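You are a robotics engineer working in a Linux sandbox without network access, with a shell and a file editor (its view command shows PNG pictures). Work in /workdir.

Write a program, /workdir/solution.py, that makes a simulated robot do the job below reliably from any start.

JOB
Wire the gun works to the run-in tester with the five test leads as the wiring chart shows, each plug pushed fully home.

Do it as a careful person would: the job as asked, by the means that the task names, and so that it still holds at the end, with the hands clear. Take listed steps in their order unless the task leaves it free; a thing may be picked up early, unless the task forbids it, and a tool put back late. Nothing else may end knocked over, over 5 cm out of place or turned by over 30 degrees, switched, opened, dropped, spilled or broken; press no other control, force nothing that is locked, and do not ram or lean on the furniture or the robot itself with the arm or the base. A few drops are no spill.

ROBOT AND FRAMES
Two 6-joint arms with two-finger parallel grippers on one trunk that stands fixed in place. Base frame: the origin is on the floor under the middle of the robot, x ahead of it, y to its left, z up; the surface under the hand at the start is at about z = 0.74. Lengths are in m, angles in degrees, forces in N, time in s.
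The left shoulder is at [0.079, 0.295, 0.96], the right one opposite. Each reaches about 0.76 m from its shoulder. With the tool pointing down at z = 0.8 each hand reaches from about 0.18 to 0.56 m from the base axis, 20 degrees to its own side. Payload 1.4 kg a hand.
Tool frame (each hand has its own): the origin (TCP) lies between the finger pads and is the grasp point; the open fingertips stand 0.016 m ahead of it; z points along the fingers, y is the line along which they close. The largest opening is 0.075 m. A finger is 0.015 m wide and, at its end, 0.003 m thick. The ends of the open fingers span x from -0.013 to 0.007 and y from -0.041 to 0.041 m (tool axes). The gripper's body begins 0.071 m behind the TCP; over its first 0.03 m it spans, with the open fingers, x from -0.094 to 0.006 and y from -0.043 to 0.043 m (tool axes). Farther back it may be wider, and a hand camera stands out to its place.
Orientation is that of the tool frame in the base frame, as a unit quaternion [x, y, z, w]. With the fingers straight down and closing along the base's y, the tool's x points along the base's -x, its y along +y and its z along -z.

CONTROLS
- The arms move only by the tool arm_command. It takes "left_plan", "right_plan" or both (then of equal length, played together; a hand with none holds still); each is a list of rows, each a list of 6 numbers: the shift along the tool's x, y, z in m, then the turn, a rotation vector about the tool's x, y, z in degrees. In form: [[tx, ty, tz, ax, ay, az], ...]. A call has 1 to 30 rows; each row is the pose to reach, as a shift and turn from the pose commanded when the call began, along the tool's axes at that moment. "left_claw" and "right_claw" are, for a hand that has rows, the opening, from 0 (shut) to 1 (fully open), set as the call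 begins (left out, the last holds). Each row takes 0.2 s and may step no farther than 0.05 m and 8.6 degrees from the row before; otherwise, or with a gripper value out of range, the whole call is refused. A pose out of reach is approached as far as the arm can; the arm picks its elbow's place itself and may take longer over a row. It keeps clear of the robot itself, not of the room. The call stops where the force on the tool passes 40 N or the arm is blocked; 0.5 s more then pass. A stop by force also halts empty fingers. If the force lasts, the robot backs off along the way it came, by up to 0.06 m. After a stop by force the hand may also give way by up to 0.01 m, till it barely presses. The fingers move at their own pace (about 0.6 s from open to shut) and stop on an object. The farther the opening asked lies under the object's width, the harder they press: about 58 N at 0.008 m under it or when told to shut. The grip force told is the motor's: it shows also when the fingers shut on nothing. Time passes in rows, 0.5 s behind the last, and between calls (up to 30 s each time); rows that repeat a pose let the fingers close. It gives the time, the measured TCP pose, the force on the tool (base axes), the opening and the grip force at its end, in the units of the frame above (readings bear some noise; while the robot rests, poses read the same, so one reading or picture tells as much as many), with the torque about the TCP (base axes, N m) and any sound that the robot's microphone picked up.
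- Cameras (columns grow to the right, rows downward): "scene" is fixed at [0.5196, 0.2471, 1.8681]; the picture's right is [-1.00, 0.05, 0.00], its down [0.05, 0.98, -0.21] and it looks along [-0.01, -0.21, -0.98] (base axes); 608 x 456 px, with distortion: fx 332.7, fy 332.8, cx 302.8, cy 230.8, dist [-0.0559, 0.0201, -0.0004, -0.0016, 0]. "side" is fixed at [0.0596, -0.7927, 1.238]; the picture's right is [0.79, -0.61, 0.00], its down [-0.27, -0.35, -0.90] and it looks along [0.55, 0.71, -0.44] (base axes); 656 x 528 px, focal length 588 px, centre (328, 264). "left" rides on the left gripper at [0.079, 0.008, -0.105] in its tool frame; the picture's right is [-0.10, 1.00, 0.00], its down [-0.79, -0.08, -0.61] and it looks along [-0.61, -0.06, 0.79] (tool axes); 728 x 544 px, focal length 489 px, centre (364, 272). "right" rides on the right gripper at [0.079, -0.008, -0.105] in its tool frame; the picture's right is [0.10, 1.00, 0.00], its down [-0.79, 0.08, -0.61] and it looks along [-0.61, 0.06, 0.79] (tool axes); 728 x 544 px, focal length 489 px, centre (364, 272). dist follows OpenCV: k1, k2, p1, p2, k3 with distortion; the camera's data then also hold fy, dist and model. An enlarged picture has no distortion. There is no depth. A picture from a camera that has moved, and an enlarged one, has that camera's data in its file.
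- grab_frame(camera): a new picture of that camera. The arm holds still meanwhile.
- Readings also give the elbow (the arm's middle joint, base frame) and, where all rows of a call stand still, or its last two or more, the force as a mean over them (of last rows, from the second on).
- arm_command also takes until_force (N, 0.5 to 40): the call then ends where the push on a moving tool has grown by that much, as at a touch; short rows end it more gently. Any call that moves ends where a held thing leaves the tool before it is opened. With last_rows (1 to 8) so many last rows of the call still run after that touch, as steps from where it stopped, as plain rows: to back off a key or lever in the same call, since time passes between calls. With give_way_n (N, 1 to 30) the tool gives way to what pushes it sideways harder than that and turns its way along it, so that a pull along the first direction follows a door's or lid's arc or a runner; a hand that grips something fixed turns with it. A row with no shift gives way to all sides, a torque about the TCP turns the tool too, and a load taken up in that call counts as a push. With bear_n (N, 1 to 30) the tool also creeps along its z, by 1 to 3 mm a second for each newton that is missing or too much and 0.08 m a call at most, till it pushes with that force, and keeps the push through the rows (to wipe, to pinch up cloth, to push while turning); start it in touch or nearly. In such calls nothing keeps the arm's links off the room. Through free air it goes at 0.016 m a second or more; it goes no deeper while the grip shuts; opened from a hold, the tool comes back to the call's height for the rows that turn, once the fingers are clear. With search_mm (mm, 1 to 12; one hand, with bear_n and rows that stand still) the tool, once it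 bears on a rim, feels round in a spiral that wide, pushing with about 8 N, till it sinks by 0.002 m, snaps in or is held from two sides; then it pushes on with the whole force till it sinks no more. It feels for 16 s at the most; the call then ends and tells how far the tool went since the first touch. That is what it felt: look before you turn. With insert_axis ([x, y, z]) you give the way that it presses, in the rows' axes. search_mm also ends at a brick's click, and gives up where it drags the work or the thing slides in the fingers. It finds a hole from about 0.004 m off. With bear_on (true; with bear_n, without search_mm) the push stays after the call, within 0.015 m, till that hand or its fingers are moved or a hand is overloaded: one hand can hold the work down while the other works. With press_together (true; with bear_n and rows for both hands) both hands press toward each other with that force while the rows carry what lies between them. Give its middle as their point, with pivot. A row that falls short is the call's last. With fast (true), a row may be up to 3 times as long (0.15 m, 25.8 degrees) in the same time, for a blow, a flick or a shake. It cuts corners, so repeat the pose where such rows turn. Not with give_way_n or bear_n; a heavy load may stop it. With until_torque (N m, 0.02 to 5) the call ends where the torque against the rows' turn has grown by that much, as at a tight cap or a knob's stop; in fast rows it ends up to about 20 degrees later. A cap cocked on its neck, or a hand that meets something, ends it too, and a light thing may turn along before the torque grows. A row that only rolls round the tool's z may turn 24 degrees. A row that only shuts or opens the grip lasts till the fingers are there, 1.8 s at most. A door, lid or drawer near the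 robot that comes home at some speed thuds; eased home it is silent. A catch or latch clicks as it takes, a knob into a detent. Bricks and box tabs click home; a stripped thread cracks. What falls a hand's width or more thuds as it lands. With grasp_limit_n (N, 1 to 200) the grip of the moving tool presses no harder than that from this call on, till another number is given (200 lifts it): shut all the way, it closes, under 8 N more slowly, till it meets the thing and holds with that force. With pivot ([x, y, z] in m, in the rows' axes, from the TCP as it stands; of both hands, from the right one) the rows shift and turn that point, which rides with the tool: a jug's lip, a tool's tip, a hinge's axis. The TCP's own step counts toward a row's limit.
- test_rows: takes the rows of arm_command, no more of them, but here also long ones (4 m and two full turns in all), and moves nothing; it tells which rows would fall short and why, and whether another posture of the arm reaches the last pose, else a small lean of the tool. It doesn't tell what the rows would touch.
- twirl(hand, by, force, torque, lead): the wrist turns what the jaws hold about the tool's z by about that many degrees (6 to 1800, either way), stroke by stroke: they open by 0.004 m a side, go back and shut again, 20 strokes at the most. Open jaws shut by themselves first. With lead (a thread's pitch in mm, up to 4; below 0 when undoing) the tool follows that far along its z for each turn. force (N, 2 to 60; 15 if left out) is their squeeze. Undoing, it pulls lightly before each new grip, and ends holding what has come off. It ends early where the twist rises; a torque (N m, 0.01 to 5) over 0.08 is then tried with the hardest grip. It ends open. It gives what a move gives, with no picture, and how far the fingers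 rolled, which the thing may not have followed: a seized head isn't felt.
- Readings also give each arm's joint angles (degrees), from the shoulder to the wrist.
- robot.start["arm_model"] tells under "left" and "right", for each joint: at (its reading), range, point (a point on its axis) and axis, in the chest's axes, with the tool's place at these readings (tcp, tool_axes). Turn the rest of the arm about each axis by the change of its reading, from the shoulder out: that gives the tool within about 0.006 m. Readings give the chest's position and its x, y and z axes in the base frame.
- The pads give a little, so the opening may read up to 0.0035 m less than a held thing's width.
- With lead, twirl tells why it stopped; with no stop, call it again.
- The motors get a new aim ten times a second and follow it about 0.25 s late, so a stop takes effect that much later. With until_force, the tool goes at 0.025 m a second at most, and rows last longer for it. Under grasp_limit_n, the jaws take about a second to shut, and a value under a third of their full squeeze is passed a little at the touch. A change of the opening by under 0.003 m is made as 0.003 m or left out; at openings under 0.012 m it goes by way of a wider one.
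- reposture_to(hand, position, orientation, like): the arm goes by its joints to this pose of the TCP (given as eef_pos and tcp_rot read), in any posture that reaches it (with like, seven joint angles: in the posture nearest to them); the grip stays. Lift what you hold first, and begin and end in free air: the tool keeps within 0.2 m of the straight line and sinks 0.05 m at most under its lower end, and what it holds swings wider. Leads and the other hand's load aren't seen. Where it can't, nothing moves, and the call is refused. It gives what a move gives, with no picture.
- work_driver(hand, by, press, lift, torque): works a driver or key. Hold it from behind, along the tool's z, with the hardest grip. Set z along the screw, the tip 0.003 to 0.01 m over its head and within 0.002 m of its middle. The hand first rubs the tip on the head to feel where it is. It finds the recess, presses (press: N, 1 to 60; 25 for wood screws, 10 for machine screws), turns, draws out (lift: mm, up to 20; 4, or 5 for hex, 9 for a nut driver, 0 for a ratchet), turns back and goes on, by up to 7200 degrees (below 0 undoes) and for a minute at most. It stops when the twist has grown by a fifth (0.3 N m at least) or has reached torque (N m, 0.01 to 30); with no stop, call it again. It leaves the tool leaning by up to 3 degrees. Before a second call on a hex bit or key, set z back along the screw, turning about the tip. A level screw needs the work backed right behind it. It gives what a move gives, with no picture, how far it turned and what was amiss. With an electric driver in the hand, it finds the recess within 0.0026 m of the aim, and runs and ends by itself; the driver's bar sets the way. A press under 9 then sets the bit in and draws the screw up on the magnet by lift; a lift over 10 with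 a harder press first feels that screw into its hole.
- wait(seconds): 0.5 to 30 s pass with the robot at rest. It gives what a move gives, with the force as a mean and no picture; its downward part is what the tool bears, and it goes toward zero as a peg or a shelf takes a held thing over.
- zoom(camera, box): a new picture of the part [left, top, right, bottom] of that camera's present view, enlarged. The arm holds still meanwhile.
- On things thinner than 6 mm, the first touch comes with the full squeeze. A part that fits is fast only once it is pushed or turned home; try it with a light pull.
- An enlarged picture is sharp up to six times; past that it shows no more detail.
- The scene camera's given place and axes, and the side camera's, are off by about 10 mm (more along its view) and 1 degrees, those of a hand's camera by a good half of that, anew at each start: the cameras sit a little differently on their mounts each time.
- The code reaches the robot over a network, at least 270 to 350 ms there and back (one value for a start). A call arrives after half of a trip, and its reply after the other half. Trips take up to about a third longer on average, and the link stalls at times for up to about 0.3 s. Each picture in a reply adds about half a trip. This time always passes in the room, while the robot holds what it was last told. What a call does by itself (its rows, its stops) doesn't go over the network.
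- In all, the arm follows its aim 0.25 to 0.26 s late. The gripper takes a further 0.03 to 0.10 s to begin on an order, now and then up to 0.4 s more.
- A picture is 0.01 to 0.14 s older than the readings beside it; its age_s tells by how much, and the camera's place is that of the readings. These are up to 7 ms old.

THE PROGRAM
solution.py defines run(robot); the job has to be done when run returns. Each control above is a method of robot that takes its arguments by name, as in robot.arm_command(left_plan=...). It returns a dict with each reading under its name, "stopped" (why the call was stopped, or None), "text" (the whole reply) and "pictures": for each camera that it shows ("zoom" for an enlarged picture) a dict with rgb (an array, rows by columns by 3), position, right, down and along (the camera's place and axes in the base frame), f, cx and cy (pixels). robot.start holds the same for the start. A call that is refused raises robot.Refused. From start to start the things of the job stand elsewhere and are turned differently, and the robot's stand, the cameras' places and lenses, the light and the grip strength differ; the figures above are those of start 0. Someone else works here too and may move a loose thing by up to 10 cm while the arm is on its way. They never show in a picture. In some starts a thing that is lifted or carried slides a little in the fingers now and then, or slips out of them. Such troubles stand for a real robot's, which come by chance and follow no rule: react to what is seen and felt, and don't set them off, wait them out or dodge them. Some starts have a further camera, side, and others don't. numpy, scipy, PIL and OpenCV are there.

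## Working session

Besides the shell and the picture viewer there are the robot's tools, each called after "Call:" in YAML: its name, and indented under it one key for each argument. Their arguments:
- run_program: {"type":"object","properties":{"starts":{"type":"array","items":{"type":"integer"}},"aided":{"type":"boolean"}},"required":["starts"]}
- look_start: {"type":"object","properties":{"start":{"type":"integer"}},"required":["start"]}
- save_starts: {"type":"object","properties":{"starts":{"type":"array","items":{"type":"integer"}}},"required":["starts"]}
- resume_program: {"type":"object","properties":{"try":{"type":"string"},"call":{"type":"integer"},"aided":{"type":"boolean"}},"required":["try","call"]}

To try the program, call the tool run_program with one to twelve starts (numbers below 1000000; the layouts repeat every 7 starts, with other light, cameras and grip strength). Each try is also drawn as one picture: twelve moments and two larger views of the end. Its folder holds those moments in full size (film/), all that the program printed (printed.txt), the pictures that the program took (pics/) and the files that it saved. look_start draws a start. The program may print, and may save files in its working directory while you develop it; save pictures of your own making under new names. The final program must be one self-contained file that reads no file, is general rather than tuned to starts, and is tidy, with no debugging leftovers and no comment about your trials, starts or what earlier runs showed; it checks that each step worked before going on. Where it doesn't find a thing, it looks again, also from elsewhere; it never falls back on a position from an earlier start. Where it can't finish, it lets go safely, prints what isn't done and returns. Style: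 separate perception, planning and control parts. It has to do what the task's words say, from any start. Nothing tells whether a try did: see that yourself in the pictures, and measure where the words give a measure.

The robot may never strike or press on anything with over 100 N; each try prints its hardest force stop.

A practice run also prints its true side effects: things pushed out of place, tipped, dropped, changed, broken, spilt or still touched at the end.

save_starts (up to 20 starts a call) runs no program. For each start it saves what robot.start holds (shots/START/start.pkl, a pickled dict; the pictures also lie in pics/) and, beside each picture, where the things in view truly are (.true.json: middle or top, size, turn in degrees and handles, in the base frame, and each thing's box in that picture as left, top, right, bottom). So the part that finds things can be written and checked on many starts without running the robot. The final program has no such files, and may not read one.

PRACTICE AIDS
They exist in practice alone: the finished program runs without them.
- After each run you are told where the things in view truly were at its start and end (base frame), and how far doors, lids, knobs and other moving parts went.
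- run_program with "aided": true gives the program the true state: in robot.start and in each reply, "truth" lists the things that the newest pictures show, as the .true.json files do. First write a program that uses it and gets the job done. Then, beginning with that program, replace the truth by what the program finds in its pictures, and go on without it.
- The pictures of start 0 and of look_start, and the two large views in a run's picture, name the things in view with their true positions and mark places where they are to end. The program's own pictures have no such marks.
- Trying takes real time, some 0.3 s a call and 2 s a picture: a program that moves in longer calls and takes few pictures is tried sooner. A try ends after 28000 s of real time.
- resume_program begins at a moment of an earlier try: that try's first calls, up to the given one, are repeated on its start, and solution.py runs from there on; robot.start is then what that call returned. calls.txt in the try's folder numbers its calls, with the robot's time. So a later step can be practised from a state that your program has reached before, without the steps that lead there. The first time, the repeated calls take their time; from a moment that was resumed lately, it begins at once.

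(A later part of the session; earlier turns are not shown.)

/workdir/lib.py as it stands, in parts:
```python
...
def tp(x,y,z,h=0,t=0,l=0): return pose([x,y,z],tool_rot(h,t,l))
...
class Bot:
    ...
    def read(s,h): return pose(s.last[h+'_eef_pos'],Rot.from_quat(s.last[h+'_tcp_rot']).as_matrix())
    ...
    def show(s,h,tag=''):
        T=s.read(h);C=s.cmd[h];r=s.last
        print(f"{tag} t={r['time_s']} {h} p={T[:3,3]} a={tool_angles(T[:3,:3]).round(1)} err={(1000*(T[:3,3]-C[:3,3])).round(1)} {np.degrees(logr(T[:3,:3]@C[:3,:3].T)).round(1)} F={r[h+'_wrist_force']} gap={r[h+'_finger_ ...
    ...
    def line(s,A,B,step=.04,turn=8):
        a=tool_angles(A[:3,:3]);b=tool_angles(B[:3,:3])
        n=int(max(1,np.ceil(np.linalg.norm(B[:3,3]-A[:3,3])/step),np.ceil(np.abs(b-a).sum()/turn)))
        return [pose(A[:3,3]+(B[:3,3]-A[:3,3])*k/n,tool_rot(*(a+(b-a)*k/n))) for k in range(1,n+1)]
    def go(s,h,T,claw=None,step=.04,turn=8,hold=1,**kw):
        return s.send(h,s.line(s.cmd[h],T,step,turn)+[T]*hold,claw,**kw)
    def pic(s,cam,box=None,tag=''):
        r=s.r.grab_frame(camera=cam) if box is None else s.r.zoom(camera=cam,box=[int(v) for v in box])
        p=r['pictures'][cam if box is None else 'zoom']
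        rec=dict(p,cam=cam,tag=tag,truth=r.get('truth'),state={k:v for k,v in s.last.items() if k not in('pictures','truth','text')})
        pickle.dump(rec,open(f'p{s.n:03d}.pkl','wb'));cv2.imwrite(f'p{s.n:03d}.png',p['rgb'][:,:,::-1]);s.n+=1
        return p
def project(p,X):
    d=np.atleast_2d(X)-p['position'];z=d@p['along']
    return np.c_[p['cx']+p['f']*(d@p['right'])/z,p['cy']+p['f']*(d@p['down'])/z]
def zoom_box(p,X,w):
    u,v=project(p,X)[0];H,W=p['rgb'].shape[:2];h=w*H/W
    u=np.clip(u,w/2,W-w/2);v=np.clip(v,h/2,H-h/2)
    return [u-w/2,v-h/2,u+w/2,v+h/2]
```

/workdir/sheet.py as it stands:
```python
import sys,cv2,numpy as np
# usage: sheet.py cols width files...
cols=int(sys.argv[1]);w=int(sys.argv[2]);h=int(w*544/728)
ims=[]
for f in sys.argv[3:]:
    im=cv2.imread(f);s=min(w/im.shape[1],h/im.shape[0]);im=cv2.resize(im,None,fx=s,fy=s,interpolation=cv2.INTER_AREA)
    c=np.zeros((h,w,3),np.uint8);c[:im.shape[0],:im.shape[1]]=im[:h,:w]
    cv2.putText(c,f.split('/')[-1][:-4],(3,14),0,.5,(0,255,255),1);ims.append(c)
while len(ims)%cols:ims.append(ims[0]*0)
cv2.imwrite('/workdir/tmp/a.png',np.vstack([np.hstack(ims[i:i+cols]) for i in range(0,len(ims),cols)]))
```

```bash
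cd /workdir; head -42 runs/003_start0/printed.txt | cut -c1-190; python3 sheet.py 3 600 runs/003_start0/p00[0-9].png runs/003_start0/p01[01].png
```

```text
 t=4.4 left p=[0.3596 0.3017 0.8638] a=[0.1 0.1 0.2] err=[-0.4  1.7  3.8] [ 0.2 -0.1  0.1] F=[-0.2, 0.2, -0.6] gap=0.075 g=0.1 q=[ -0.2  20.6 107.2  52.1  90.2  -0.1] stop=None
 t=6.7 left p=[0.4205 0.3012 0.8808] a=[0.1 0.3 0.2] err=[0.5 1.2 0.8] [ 0.2 -0.3  0.1] F=[-2.1, -1.3, 0.3] gap=0.075 g=0.1 q=[-0.2 31.7 86.5 61.4 90.2 -0.1] stop=None
 t=9.1 left p=[0.42   0.3999 0.8818] a=[19.7  0.2  0.1] err=[ 0.  -0.1  1.8] [ 0.2 -0.2 -0.3] F=[-1.3, -0.3, 0.0] gap=0.075 g=0.0 q=[-15.9  34.7  81.5  63.5  90.1   3.8] stop=None
 t=13.3 left p=[0.3992 0.3607 0.898 ] a=[-69.6   0.   -0.4] err=[-0.8  0.7 -2. ] [-0.2  0.4  0.4] F=[1.4, 0.8, -0.1] gap=0.075 g=0.1 q=[ -3.2  20.9  98.6  60.9  89.8 -72.9] stop=None
 t=16.9 left p=[0.3804 0.15   0.9012] a=[-0.5  0.5 -0.5] err=[0.4 0.  1.2] [-0.5 -0.5 -0.5] F=[-0.9, 1.4, -1.3] gap=0.075 g=0.1 q=[22.4 28.2 87.3 64.  89.8 21.9] stop=None
 t=19.2 left p=[0.3788 0.1499 0.8686] a=[-0.4 19.3 -0.1] err=[-1.2 -0.1 -1.4] [-0.1  0.7 -0.4] F=[2.0, -0.6, 0.0] gap=0.075 g=0.0 q=[ 26.1  15.  113.2  34.3  98.2  24.6] stop=None
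 t=21.5 left p=[0.3799 0.1003 0.8523] a=[-0.2 29.9 -0.4] err=[-0.1  0.3  2.3] [-0.4  0.1 -0.2] F=[-0.3, -0.1, -0.3] gap=0.075 g=0.0 q=[ 35.7  15.5 119.   20.2 106.4  31.9] stop=None
 t=24.7 left p=[0.3793 0.0996 0.8703] a=[-39.9  20.4   0.3] err=[-0.7 -0.4  0.3] [-0.  -0.5  0.1] F=[-1.1, 0.8, 0.8] gap=0.075 g=0.2 q=[ 31.9  18.3 108.8  32.7  87.4  -7.6] stop=None
 t=28.1 left p=[0.3581 0.001  0.8678] a=[ -0.   19.  -19.7] err=[-1.9  1.  -2.2] [ 0.3  0.9 -0.4] F=[1.1, 0.0, -0.3] gap=0.075 g=0.0 q=[ 40.2  20.8 109.3  22.8  88.1  43.9] stop=None
 t=30.6 left p=[ 0.3799 -0.0986  0.8689] a=[  0.1  24.9 -34.7] err=[-0.1  1.4 -1.1] [0.3 0.1 0. ] F=[-1.6, 1.6, 0.3] gap=0.075 g=0.2 q=[ 46.3  29.7 104.    4.7  87.2  55.3] stop=None
 t=34.0 left p=[0.3594 0.0768 0.8822] a=[-0.1  0.2 -0.8] err=[-0.6 -3.2  2.2] [-0.8 -0.2 -0.1] F=[-0.7, -0.1, 0.2] gap=0.0133 g=0.2 q=[32.8 32.6 84.9 62.  89.5 32.7] stop=None
 t=38.5 right p=[ 0.3579 -0.1628  0.8592] a=[74.7 29.6  0.3] err=[-2.1 -2.8 -0.8] [-0.3  0.4 -0.3] F=[-0.2, -0.6, 0.5] gap=0.075 g=0.2 q=[ 18.2   8.9 124.5  29.3  65.4 -52.7] stop=None
 t=41.5 right p=[ 0.3396 -0.1795  0.8412] a=[79.8 44.8  0.2] err=[-0.4  0.5  1.2] [-0.2  0.3 -0.2] F=[1.1, 0.0, 0.2] gap=0.075 g=0.1 q=[  7.7   6.9 136.5  19.8  47.9 -65.5] stop=None
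 t=51.2 right p=[ 0.38   -0.1504  0.9002] a=[0.1 0.7 0.2] err=[ 0.  -0.4  0.2] [ 0.2 -0.7  0.1] F=[-2.2, -1.4, -0.1] gap=0.075 g=0.1 q=[22.4 28.  87.7 63.7 90.1 22.3] stop=None
 t=53.6 right p=[ 0.3787 -0.1515  0.8681] a=[-0.1 19.5  0. ] err=[-1.3 -1.5 -1.9] [ 0.   0.5 -0.1] F=[2.7, 0.6, 0.7] gap=0.075 g=0.0 q=[ 26.   14.8 113.6  34.   98.4  24.8] stop=None
 t=55.8 right p=[ 0.3595 -0.1219  0.848 ] a=[ 0.1 29.5 -0.1] err=[-0.5 -1.9 -2. ] [-0.1  0.5  0.1] F=[1.9, 0.4, 0.3] gap=0.075 g=0.1 q=[ 35.   10.8 126.1  18.2 106.5  31.2] stop=None
 t=58.9 right p=[ 0.3608 -0.0997  0.8709] a=[39.8 20.5 -0.2] err=[0.8 0.3 0.9] [ 0.2 -0.5 -0.2] F=[-1.5, -0.4, -0.6] gap=0.075 g=0.1 q=[ 33.4  15.  113.   31.6  87.9  -6. ] stop=None
 t=62.4 right p=[ 0.3826 -0.3589  0.8612] a=[-0.1  0.6  0.1] err=[2.6 1.1 1.2] [ 0.1 -0.6 -0.1] F=[-1.7, 0.2, -0.7] gap=0.075 g=0.0 q=[ -9.2  26.  100.   53.4  89.8  -9.1] stop=None
 t=65.8 right p=[ 0.3993 -0.3615  0.878 ] a=[59.6 -0.1  0.1] err=[-0.7 -1.5 -2. ] [-0.1  0.1 -0.4] F=[3.4, -0.8, -0.2] gap=0.075 g=0.1 q=[ -3.7  23.4  99.7  57.   90.  -63.3] stop=None
 t=72.2 right p=[ 0.3987 -0.3589  0.8786] a=[-89.8  -0.1  -0.4] err=[-1.3  1.1 -1.4] [0.1 0.4 0.2] F=[1.9, -0.8, 0.6] gap=0.075 g=0.0 q=[-16.9  21.9 101.8  56.6  90.1  72.9] stop=None
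 t=75.2 left p=[0.3784 0.1517 0.8601] a=[-0.3 14.6 -0.3] err=[-1.6  1.7  0.1] [-0.3  0.4 -0.3] F=[-0.9, 1.2, 0.3] gap=0.0139 g=0.0 q=[ 24.9  18.8 109.7  38.   95.8  23.9] stop=None
[0, 1, 0] 1 t=76.5 left p=[0.3786 0.152  0.86  ] a=[-0.3 14.6 -0.3] err=[-1.4  1.   0. ] [-0.3  0.4 -0.3] F=[-1.7, 0.4, 0.2] gap=0.0139 g=0.2 q=[ 24.8  18.8 109.7  38.   95.8  23.9] stop=Non
[0, 1, 0] 1 t=77.8 left p=[0.3787 0.1521 0.86  ] a=[-0.3 14.6 -0.3] err=[-1.3  0.1  0. ] [-0.3  0.4 -0.3] F=[-2.0, 1.0, -0.4] gap=0.0139 g=0.0 q=[ 24.8  18.8 109.7  38.   95.8  23.9] stop=No
[0, 1, 0] 1 t=79.0 left p=[0.379  0.1525 0.8601] a=[-0.2 14.6 -0.3] err=[-1.  -0.5  0.1] [-0.3  0.4 -0.2] F=[-2.2, 1.5, 0.0] gap=0.0139 g=0.0 q=[ 24.7  18.8 109.7  38.   95.8  23.8] stop=Non
[0, 1, 0] 1 t=80.3 left p=[0.3794 0.1527 0.8602] a=[-0.2 14.7 -0.3] err=[-0.6 -1.3  0.2] [-0.3  0.3 -0.2] F=[0.2, -0.3, 1.5] gap=0.0139 g=0.0 q=[ 24.6  18.8 109.7  37.9  95.8  23.8] stop=Non
[0, 1, 0] -1 t=81.5 left p=[0.3794 0.1528 0.8601] a=[-0.2 14.7 -0.3] err=[-0.6 -0.2  0.1] [-0.3  0.3 -0.2] F=[-1.5, 0.2, 0.5] gap=0.0139 g=0.1 q=[ 24.6  18.9 109.7  37.9  95.8  23.8] stop=No
[0, 1, 0] -1 t=82.8 left p=[0.3794 0.1521 0.8602] a=[-0.3 14.7 -0.3] err=[-0.6  0.1  0.2] [-0.3  0.3 -0.3] F=[-1.0, 1.2, 1.3] gap=0.0139 g=0.1 q=[ 24.7  18.8 109.7  37.9  95.8  23.8] stop=No
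[0, 1, 0] -1 t=84.1 left p=[0.3793 0.1513 0.8605] a=[-0.3 14.8 -0.3] err=[-0.7  0.3  0.5] [-0.3  0.2 -0.3] F=[-1.4, 0.7, 0.4] gap=0.0139 g=0.1 q=[ 24.8  18.9 109.6  37.9  95.8  23.9] stop=No
[0, 1, 0] -1 t=85.3 left p=[0.3794 0.1508 0.8608] a=[-0.3 14.8 -0.4] err=[-0.6  0.8  0.8] [-0.4  0.2 -0.3] F=[-1.2, -0.2, -0.9] gap=0.0139 g=0.1 q=[ 24.9  18.9 109.5  37.9  95.8  23.9] stop=
[0, 0, 1] 1 t=86.6 left p=[0.3794 0.1507 0.8608] a=[-0.3 14.8 -0.4] err=[-0.6  0.7 -0.2] [-0.4  0.2 -0.3] F=[-2.0, 0.6, -0.4] gap=0.0139 g=0.1 q=[ 24.9  18.9 109.5  37.9  95.8  23.9] stop=No
[0, 0, 1] 1 t=87.9 left p=[0.3804 0.1499 0.8621] a=[-0.3 14.9 -0.4] err=[ 0.4 -0.1  0.1] [-0.4  0.1 -0.3] F=[-1.7, 1.1, -0.3] gap=0.0139 g=0.0 q=[ 24.9  18.9 109.2  38.1  95.8  24. ] stop=No
[0, 0, 1] 1 t=89.2 left p=[0.3797 0.1502 0.8621] a=[-0.3 14.8 -0.3] err=[-0.3  0.2 -0.9] [-0.3  0.2 -0.3] F=[0.1, 0.4, 0.0] gap=0.0139 g=0.0 q=[ 25.   18.9 109.2  38.4  95.8  24. ] stop=None
[0, 0, 1] 1 t=90.6 left p=[0.3795 0.1495 0.8622] a=[-0.4 14.8 -0.4] err=[-0.5 -0.5 -1.8] [-0.4  0.2 -0.4] F=[0.4, 1.0, 0.1] gap=0.0139 g=0.1 q=[ 25.1  18.9 109.2  38.4  95.8  24.1] stop=None
[0, 0, 1] -1 t=91.8 left p=[0.3795 0.1495 0.8622] a=[-0.4 14.8 -0.4] err=[-0.5 -0.5 -0.8] [-0.4  0.2 -0.4] F=[-1.0, 0.5, -1.2] gap=0.0139 g=0.1 q=[ 25.1  18.9 109.1  38.4  95.8  24.1] stop=N
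[0, 0, 1] -1 t=93.1 left p=[0.3795 0.1496 0.8622] a=[-0.4 14.8 -0.3] err=[-0.5 -0.4  0.2] [-0.3  0.2 -0.4] F=[-0.6, 1.0, 0.1] gap=0.0139 g=0.0 q=[ 25.1  18.9 109.2  38.4  95.8  24.1] stop=No
[0, 0, 1] -1 t=94.3 left p=[0.3795 0.1495 0.8621] a=[-0.4 14.8 -0.3] err=[-0.5 -0.5  1.1] [-0.3  0.2 -0.4] F=[-0.2, 1.5, 0.3] gap=0.0139 g=0.1 q=[ 25.1  18.9 109.2  38.3  95.8  24.1] stop=No
[0, 0, 1] -1 t=95.5 left p=[0.3797 0.1494 0.862 ] a=[-0.4 14.8 -0.4] err=[-0.3 -0.6  2. ] [-0.4  0.2 -0.4] F=[-0.6, 0.1, 0.2] gap=0.0139 g=0.1 q=[ 25.1  18.9 109.2  38.3  95.8  24.1] stop=No
[1, 0, 0] 1 t=96.7 left p=[0.3794 0.1497 0.861 ] a=[-0.4 14.7 -0.3] err=[-1.6 -0.3  1. ] [-0.3  0.3 -0.4] F=[-0.4, 0.6, -0.1] gap=0.0139 g=0.0 q=[ 25.1  19.1 109.2  38.2  95.8  24.1] stop=No
[1, 0, 0] 1 t=98.0 left p=[0.3796 0.1499 0.8607] a=[-0.3 14.6 -0.3] err=[-2.4 -0.1  0.7] [-0.3  0.4 -0.3] F=[-1.5, 1.1, -0.1] gap=0.0139 g=0.1 q=[ 25.   19.2 109.1  38.2  95.8  24.1] stop=No
[1, 0, 0] 1 t=99.2 left p=[0.3807 0.1496 0.8601] a=[-0.3 14.6 -0.3] err=[-2.3 -0.4  0.1] [-0.3  0.4 -0.3] F=[-1.2, 1.0, 0.6] gap=0.0139 g=0.1 q=[ 25.   19.4 108.9  38.2  95.8  24. ] stop=Non
[1, 0, 0] 1 t=100.5 left p=[0.3824 0.1491 0.8607] a=[-0.2 14.8 -0.3] err=[-1.6 -0.9  0.7] [-0.3  0.2 -0.2] F=[-1.6, 0.0, -0.7] gap=0.0139 g=0.1 q=[ 24.9  19.6 108.6  38.2  95.8  24. ] stop=N
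[1, 0, 0] -1 t=101.8 left p=[0.3825 0.149  0.8607] a=[-0.2 14.8 -0.3] err=[-0.5 -1.   0.7] [-0.3  0.2 -0.2] F=[-2.0, 1.1, 0.2] gap=0.0139 g=0.0 q=[ 24.9  19.6 108.6  38.2  95.8  24. ] stop=N
```

View /workdir/tmp/a.png

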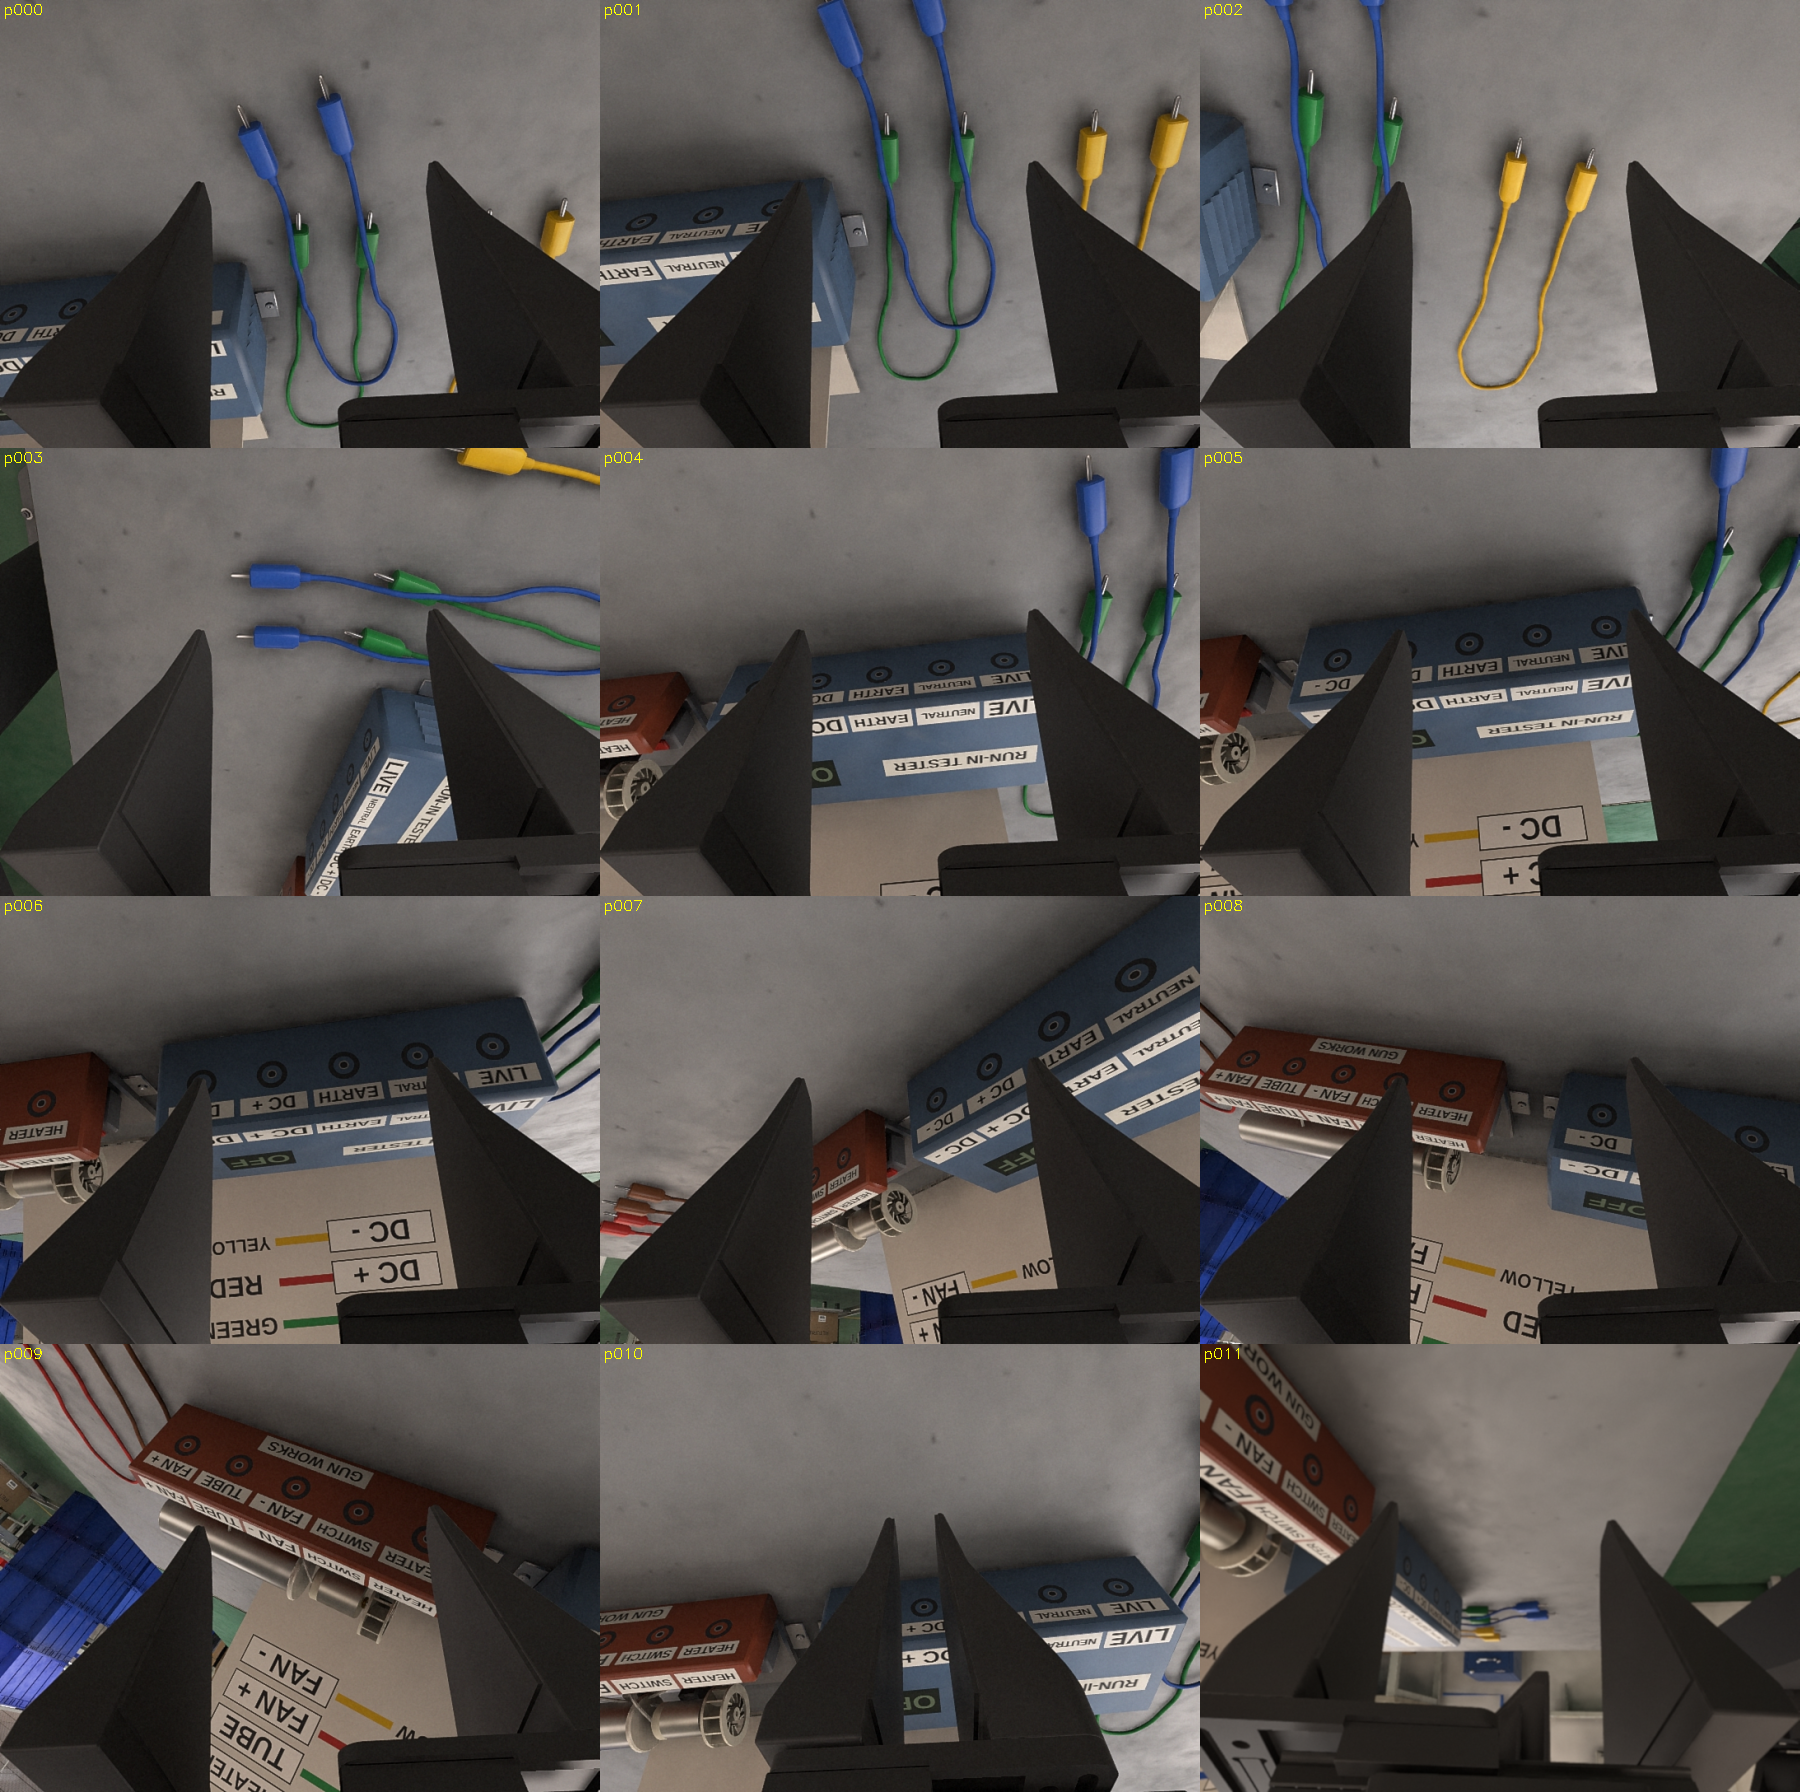

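```bash
cd /workdir; python3 sheet.py 3 600 runs/003_start0/p01[2-9].png runs/003_start0/p02[0-2].png
```

```text
(no output)
```

View /workdir/tmp/a.png

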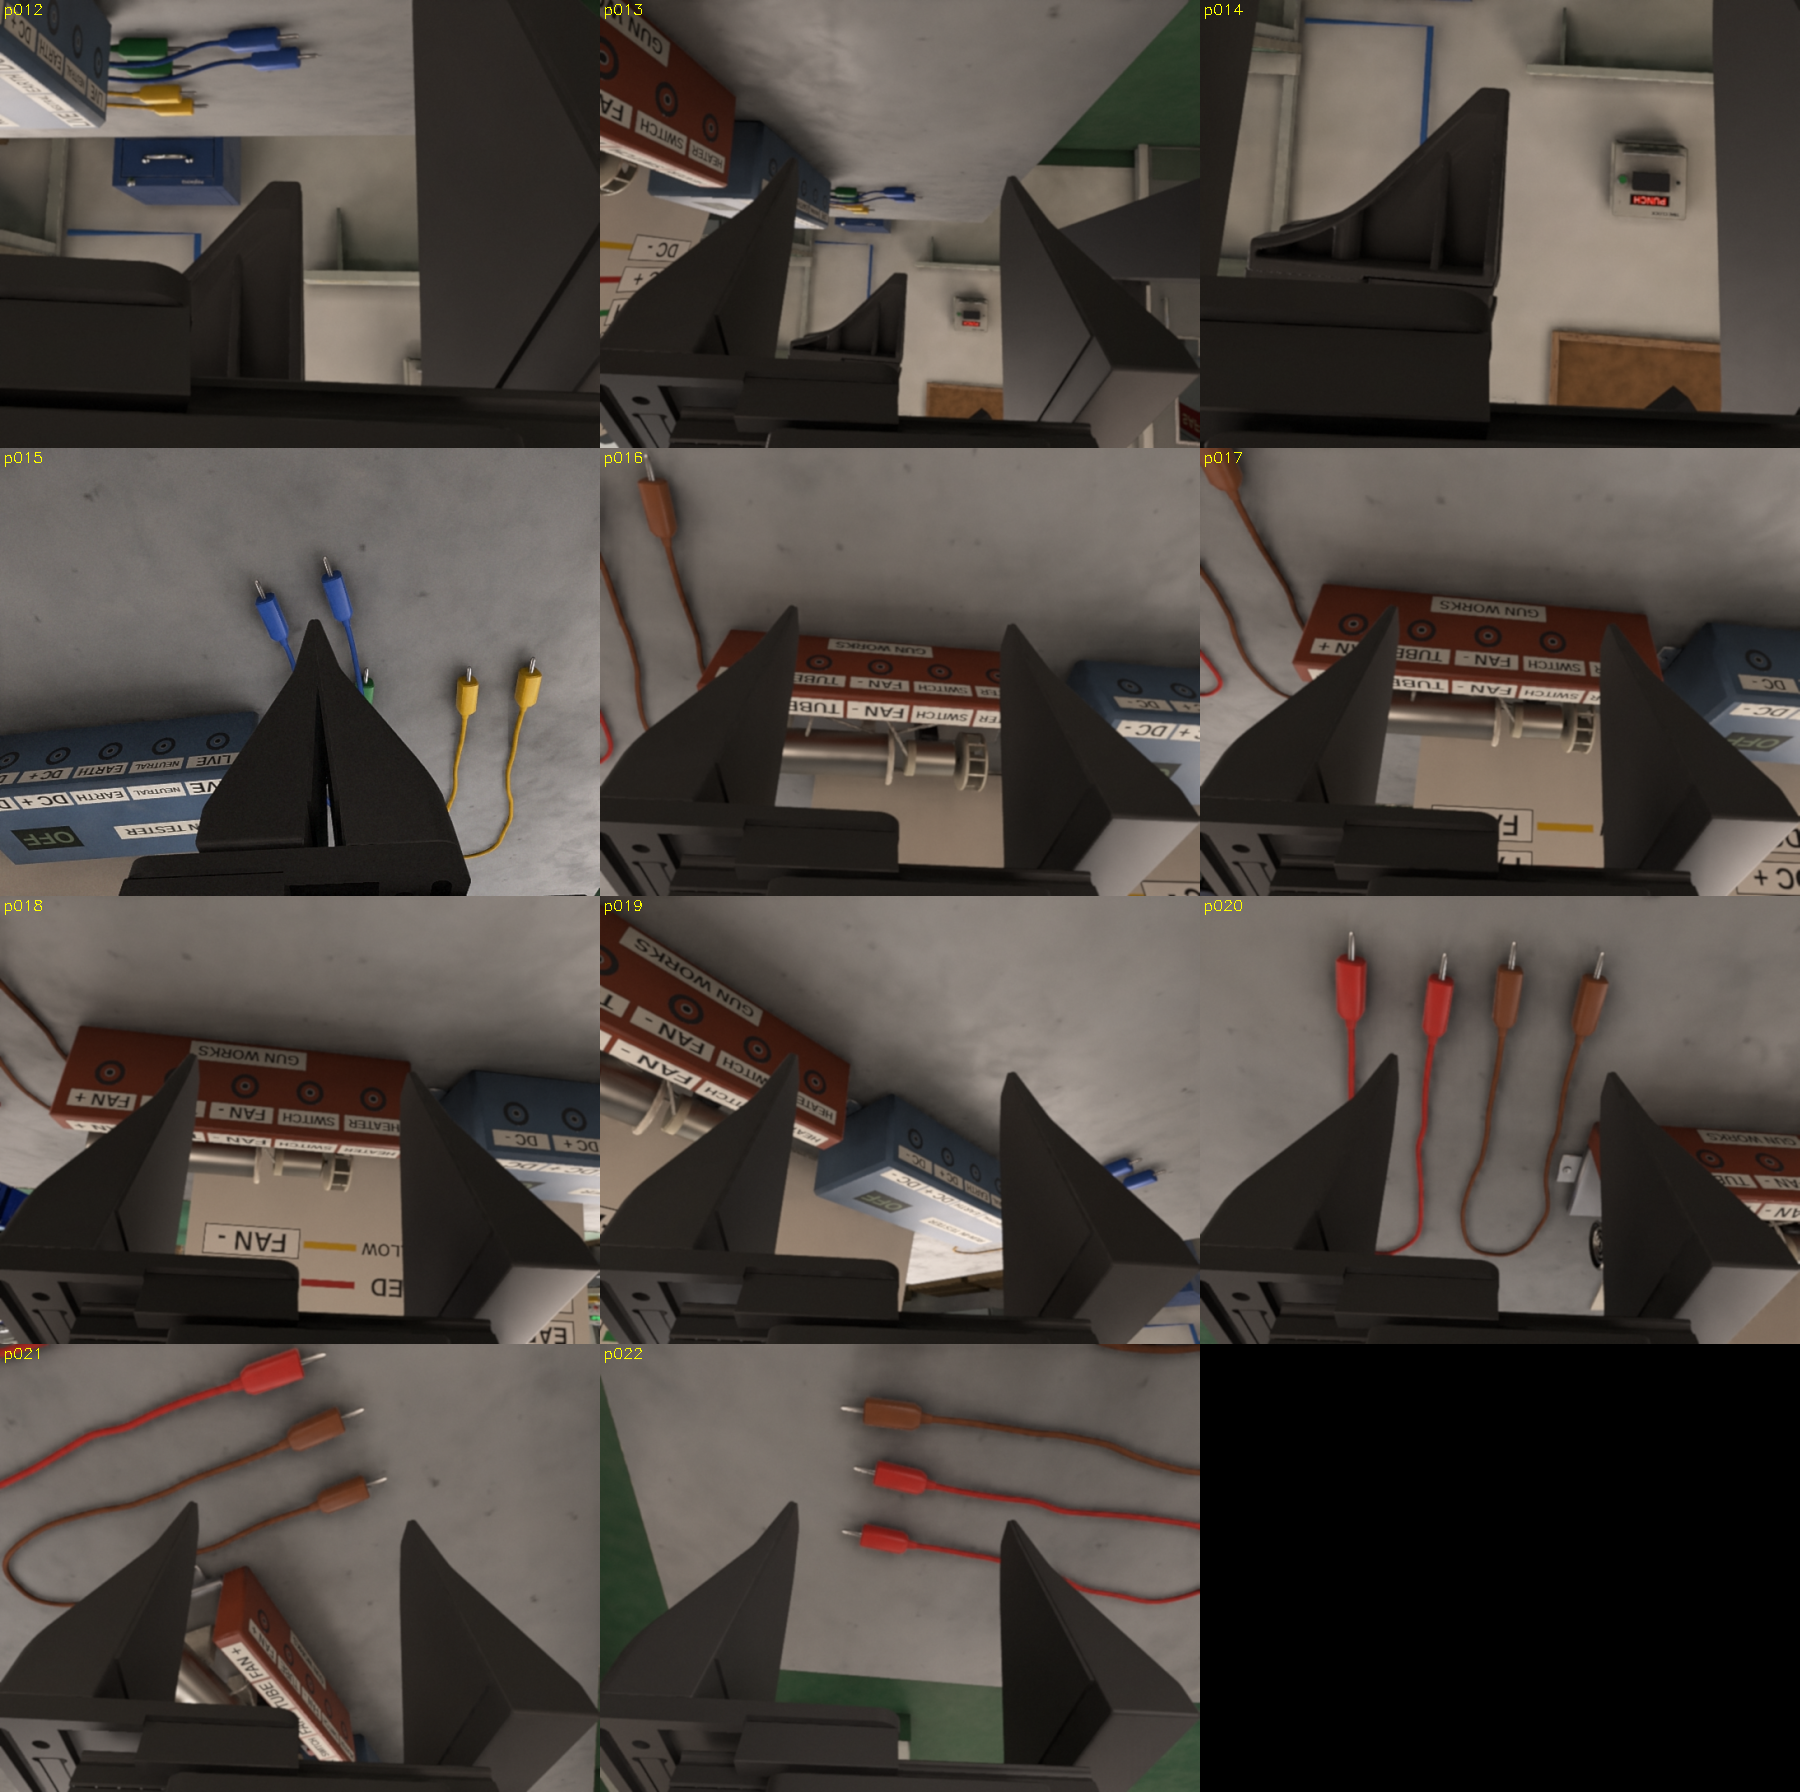

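```bash
cd /workdir; cat > solution.py <<'E'
import sys; sys.path.insert(0,'/workdir')
from lib import *
def run(robot):
    b=Bot(robot)
    L,R='left','right'
    b.go(R,tp(0.3,-0.3,0.95,0,0))
    b.go(L,tp(0.40,0.13,0.86,0,32),claw=1,hold=2);b.show(L);p=b.pic(L)       #0
    for y in (0.07,0.17): b.pic(L,zoom_box(p,[0.475,y,0.785],330))            #1,2
    b.go(L,tp(0.44,0.13,0.93,0,0),claw=1,hold=2);b.show(L);p=b.pic(L)         #3
    b.pic(L,zoom_box(p,[0.49,0.13,0.8],420))                                  #4
    b.go(L,tp(0.40,0.40,0.88,0,0))
    b.go(L,tp(0.47,0.44,0.83,80,0),hold=2);b.show(L);p=b.pic(L)               #5
    b.pic(L,zoom_box(p,[0.48,0.416,0.747],230))                               #6
    b.go(L,tp(0.47,0.44,0.83,0,0),hold=2);b.show(L);p=b.pic(L)                #7
    b.pic(L,zoom_box(p,[0.48,0.416,0.747],200))                               #8
    b.go(R,tp(0.38,-0.14,0.86,0,32),claw=1,hold=2);b.show(R);p=b.pic(R)       #9
    for y in (-0.09,-0.18): b.pic(R,zoom_box(p,[0.45,y,0.785],330))           #10,11
    b.go(R,tp(0.43,-0.14,0.93,0,0),claw=1,hold=2);b.show(R);p=b.pic(R)        #12
    b.pic(R,zoom_box(p,[0.47,-0.14,0.8],420))                                 #13
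    b.go(R,tp(0.3,-0.2,0.95,0,0))
    b.go(L,tp(0.483,0.416,0.79,2,0),claw=0.5,hold=2);b.show(L);b.pic(L)       #14
    b.go(L,tp(0.483,0.416,0.74,2,0),step=.005,hold=0,until_force=4);b.show(L);b.pic(L)  #15
    print(b.last['text'][:300])
    T=b.read(L);T[2,3]+=.003
    b.go(L,T);b.show(L)
    b.go(L,T,claw=0,hold=3);b.show(L);b.pic(L)                                #16
    b.go(L,tp(0.483,0.416,0.80,2,0),step=.02);b.show(L);b.pic(L)              #17
    b.go(L,tp(0.34,0.36,0.79,30,0),step=.02);b.show(L);b.pic('scene',[190,270,390,420])   #18
    b.go(L,tp(0.34,0.30,0.79,90,0),step=.02);b.show(L);b.pic('scene',[190,270,390,420])   #19
    b.go(L,tp(0.34,0.30,T[2,3]+.001,90,0),step=.01);b.show(L);b.pic(L)        #20
    b.go(L,b.cmd[L],claw=0.5,hold=3);b.show(L);b.pic(L)                       #21
    b.go(L,tp(0.34,0.30,0.85,90,0),step=.02);b.show(L);b.pic(L)               #22
    b.go(L,tp(0.34,0.30,0.85,-90,0));b.show(L);p=b.pic(L)                     #23
    b.pic('scene',[190,270,390,420])
    print([t for t in b.last['truth'] if 'yellow' in t['name']])
E
```

```text
(no output)
```

Call:
run_program:
  starts: [0]
  aided: true

```text
start 0: the program ran to its end; ended at 60 s after 46 calls; force stops 0; side effects: none; picture: runs/004_start0/film.png
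truly, at the start (base frame, m): brown test lead middle [0.541, -0.326, 0.743]; brown plug middle [0.388, -0.349, 0.747], turned 36.0 degrees; brown plug middle [0.388, -0.301, 0.747], turned 40.0 degrees; blue test lead middle [0.532, 0.314, 0.749]; blue plug middle [0.389, 0.269, 0.747], turned 49.0 degrees; blue plug middle [0.378, 0.316, 0.747], turned 11.0 degrees; green test lead middle [0.62, 0.291, 0.743]; green plug middle [0.465, 0.284, 0.747], turned 59.0 degrees; green plug middle [0.471, 0.332, 0.747], turned 52.0 degrees; red test lead middle [0.546, -0.43, 0.743]; red plug middle [0.392, -0.436, 0.747], turned -27.0 degrees; red plug middle [0.397, -0.388, 0.747], turned -69.0 degrees; yellow test lead middle [0.63, 0.448, 0.743]; yellow plug middle [0.48, 0.416, 0.747], turned 3.0 degrees; yellow plug middle [0.477, 0.464, 0.747], turned -59.0 degrees; wiring chart middle [0.692, 0.004, 0.907], turned -89.0 degrees
truly, at the end (base frame, m): brown test lead middle [0.541, -0.326, 0.743]; brown plug middle [0.388, -0.349, 0.747], turned 36.0 degrees; brown plug middle [0.388, -0.301, 0.747], turned 40.0 degrees; blue test lead middle [0.532, 0.314, 0.749]; blue plug middle [0.389, 0.269, 0.747], turned 49.0 degrees; blue plug middle [0.378, 0.316, 0.747], turned 11.0 degrees; green test lead middle [0.62, 0.291, 0.743]; green plug middle [0.465, 0.284, 0.747], turned 59.0 degrees; green plug middle [0.471, 0.332, 0.747], turned 52.0 degrees; red test lead middle [0.546, -0.43, 0.743]; red plug middle [0.392, -0.436, 0.747], turned -27.0 degrees; red plug middle [0.397, -0.388, 0.747], turned -69.0 degrees; yellow test lead middle [0.63, 0.448, 0.743]; yellow plug middle [0.48, 0.416, 0.747], turned 3.0 degrees; yellow plug middle [0.477, 0.464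, 0.747], turned -59.0 degrees; wiring chart middle [0.692, 0.004, 0.907], turned -89.0 degrees
 changed by as much as was asked; the commanded pose now lies on the row's line, as far along as the tool got
time_s: 33.1
left_eef_pos: [0.4809, 0.4167, 0.7914]
left_tcp_rot: [-0.016, 1.0, -0.002, -0.003]
left_wrist_force: [-2.7, -0.2, -0.5]
left_torque: [0.01, -0.03, 0.0]
left_finger_gap: 0.0381
left_grip_force: 0.0
left_joint angles: [-14.3, 56.5, 0.0, 64.5, 59.4, 89.9, -12.5]
left_elbow: [0.2931, 0.359,
 t=34.8 left p=[0.4832 0.4169 0.7939] a=[ 1.8 -0.  -0.1] err=[ 2.3  0.2 -0.5] [ 0.1 -0.3  0. ] F=[-2.1, -0.2, -0.2] gap=0.0381 g=0.1 q=[-14.3  56.4  63.8  59.7  89.8 -12.5] stop=None
 t=36.7 left p=[0.4828 0.4169 0.7934] a=[ 1.8 -0.  -0.1] err=[ 1.9  0.2 -1. ] [ 0.1 -0.3  0. ] F=[2.7, 2.1, -0.3] gap=0.0 g=44.6 q=[-14.3  56.4  64.   59.7  89.9 -12.5] stop=None
 t=38.4 left p=[0.4837 0.4154 0.7966] a=[ 2.2 -0.1  0. ] err=[ 0.7 -0.6 -3.4] [-0.   0.1  0.2] F=[1.5, -0.3, -0.9] gap=0.0 g=44.6 q=[-14.   56.3  63.4  60.3  90.  -11.8] stop=None
 t=41.7 left p=[0.3394 0.3579 0.7882] a=[29.7 -0.1  0.1] err=[-0.6 -2.1 -1.8] [ 0.1  0.1 -0.3] F=[2.2, 0.8, -0.6] gap=0.0 g=44.3 q=[-14.1  26.8 118.4  34.9  90.1  15.7] stop=None
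 t=44.8 left p=[0.3413 0.2989 0.7866] a=[89.8  0.1  0.2] err=[ 1.3 -1.1 -3.4] [ 0.1  0.2 -0.2] F=[0.5, 0.9, -0.6] gap=0.0 g=44.9 q=[ -8.6  19.9 129.8  30.5  90.1  81.3] stop=None
 t=46.6 left p=[0.3408 0.2988 0.7904] a=[90.   0.2  0.3] err=[ 0.8 -1.2 -5. ] [0.2 0.3 0. ] F=[-0.6, -0.2, -1.7] gap=0.0 g=44.7 q=[ -8.6  19.2 129.6  31.4  90.1  81.4] stop=None
 t=49.1 left p=[0.3411 0.2991 0.7904] a=[90.   0.1  0.2] err=[ 1.1 -0.9 -5. ] [0.1 0.2 0. ] F=[0.3, -0.6, -0.2] gap=0.0381 g=0.1 q=[ -8.6  19.2 129.6  31.4  90.1  81.4] stop=None
 t=51.3 left p=[0.3421 0.2994 0.8447] a=[90.1  0.2 -0. ] err=[ 2.1 -0.6 -5.3] [ 0.2 -0.   0.1] F=[0.1, -0.8, -0.9] gap=0.0381 g=0.1 q=[ -8.7  11.2 124.6  44.2  90.1  81.4] stop=None
 t=58.3 left p=[0.3409 0.2993 0.8468] a=[-89.6  -0.1  -0.1] err=[ 0.9 -0.7 -3.2] [0.1 0.1 0.4] F=[1.1, -0.2, 0.1] gap=0.0381 g=0.0 q=[  9.1  11.  124.3  44.8  90.1 -80.5] stop=None
[{'name': 'yellow test lead', 'centre': [0.63, 0.448, 0.743], 'corners': [[0.737, 0.433, 0.742], [0.733, 0.474, 0.742], [0.502, 0.465, 0.747], [0.505, 0.417, 0.747]], 'top_z': 0.747}, {'name': 'yellow plug', 'centre': [0.48, 0.416, 0.747], 'size': [0.014, 0.014, 0.054], 'yaw': 3.0, 'tilt': 90, 'foot_top_z': [0.74, 0.754]}, {'name': 'yellow plug', 'centre': [0.477, 0.464, 0.747], 'size': [0.014, 0.014, 0.054], 'yaw': -59.0, 'tilt': 90, 'foot_top_z': [0.74, 0.754]}]
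```

```bash
cd /workdir; grep STOP runs/004_start0/printed.txt; python3 sheet.py 3 600 runs/004_start0/p00[012468].png runs/004_start0/p01[013].png
```

```text
STOP stopped in row 2 (left hand): the force on the tool changed by as much as was asked; the commanded pose now lies on the row's line, as far along as the tool got
```

View /workdir/tmp/a.png

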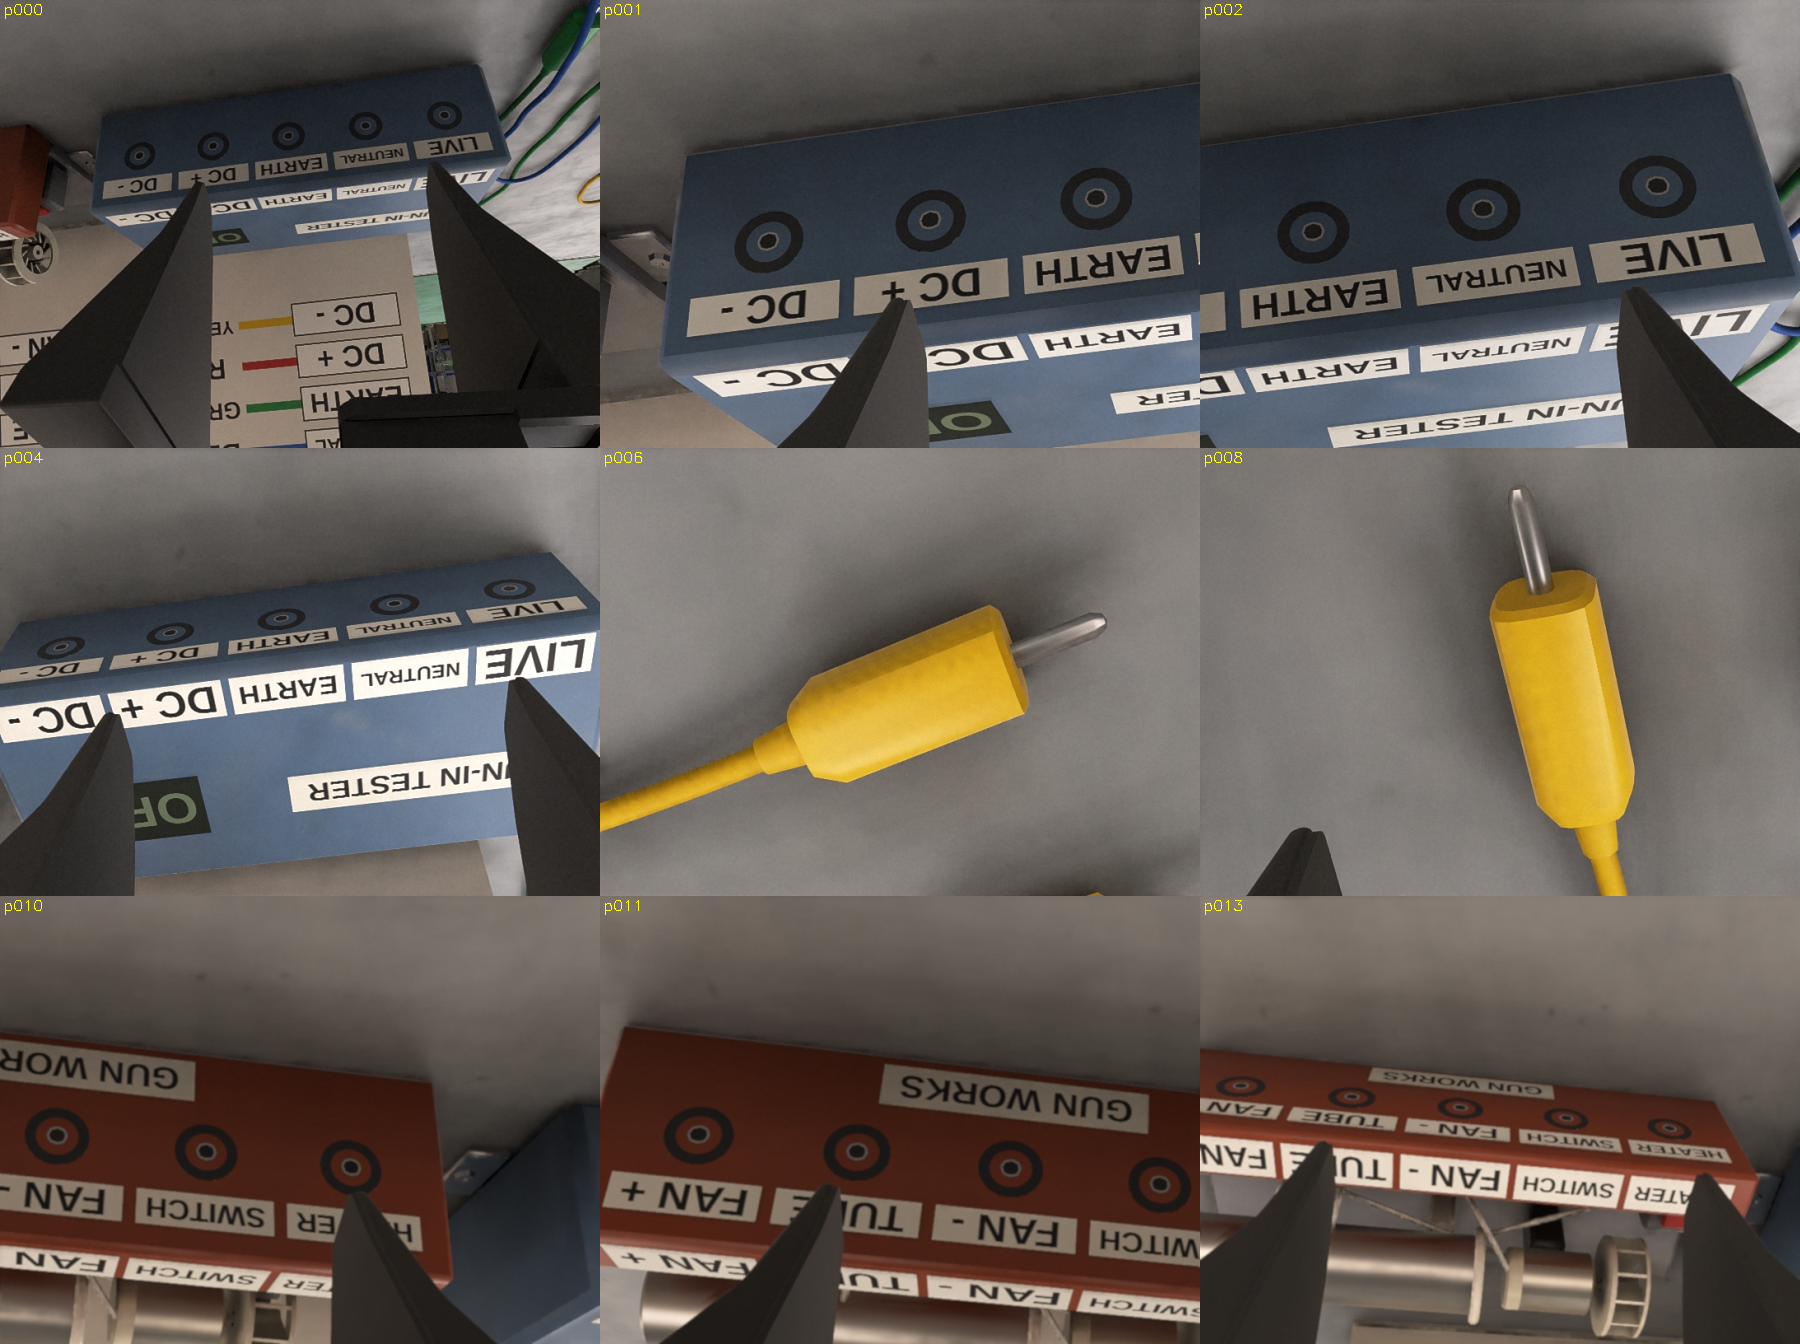

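```bash
cd /workdir; cat > ba0.py <<'E'
from lib import *
import glob
def load(f): return pickle.load(open(f,'rb'))
def rect(p,o,ex,ey,w,h,res):
    u,v=np.meshgrid(np.arange(w)*res,np.arange(h)*res)
    X=np.array(o)+u[...,None]*np.array(ex)+v[...,None]*np.array(ey)
    m=project(p,X.reshape(-1,3)).reshape(h,w,2).astype(np.float32)
    return cv2.remap(p['rgb'],m[...,0],m[...,1],cv2.INTER_LINEAR)
if __name__=='__main__':
    ims=[]
    for f,x,y in (('runs/004_start0/p000.pkl',0.48,0.25),('runs/004_start0/p003.pkl',0.48,0.25),('runs/003_start0/p006.pkl',0.48,0.25),('runs/004_start0/p009.pkl',0.46,-0.02),('runs/004_start0/p012.pkl',0.46,-0.02),('runs/003_start0/p018.pkl',0.46,-0.02)):
        im=rect(load(f),[x,y,0.83],[0,-1,0],[0,0,-1],1000,400,.00025).copy()
        for k in range(0,1000,40): cv2.line(im,(k,0),(k,10+10*(k%200==0)),(255,255,0))
        for k in range(0,400,40): cv2.line(im,(0,k),(10+10*(k%200==0),k),(255,255,0))
        ims.append(im)
    cv2.imwrite('tmp/a.png',np.hstack([np.vstack(ims[:3]),np.vstack(ims[3:])])[:,:,::-1])
E
python3 ba0.py
```

```text
(no output)
```

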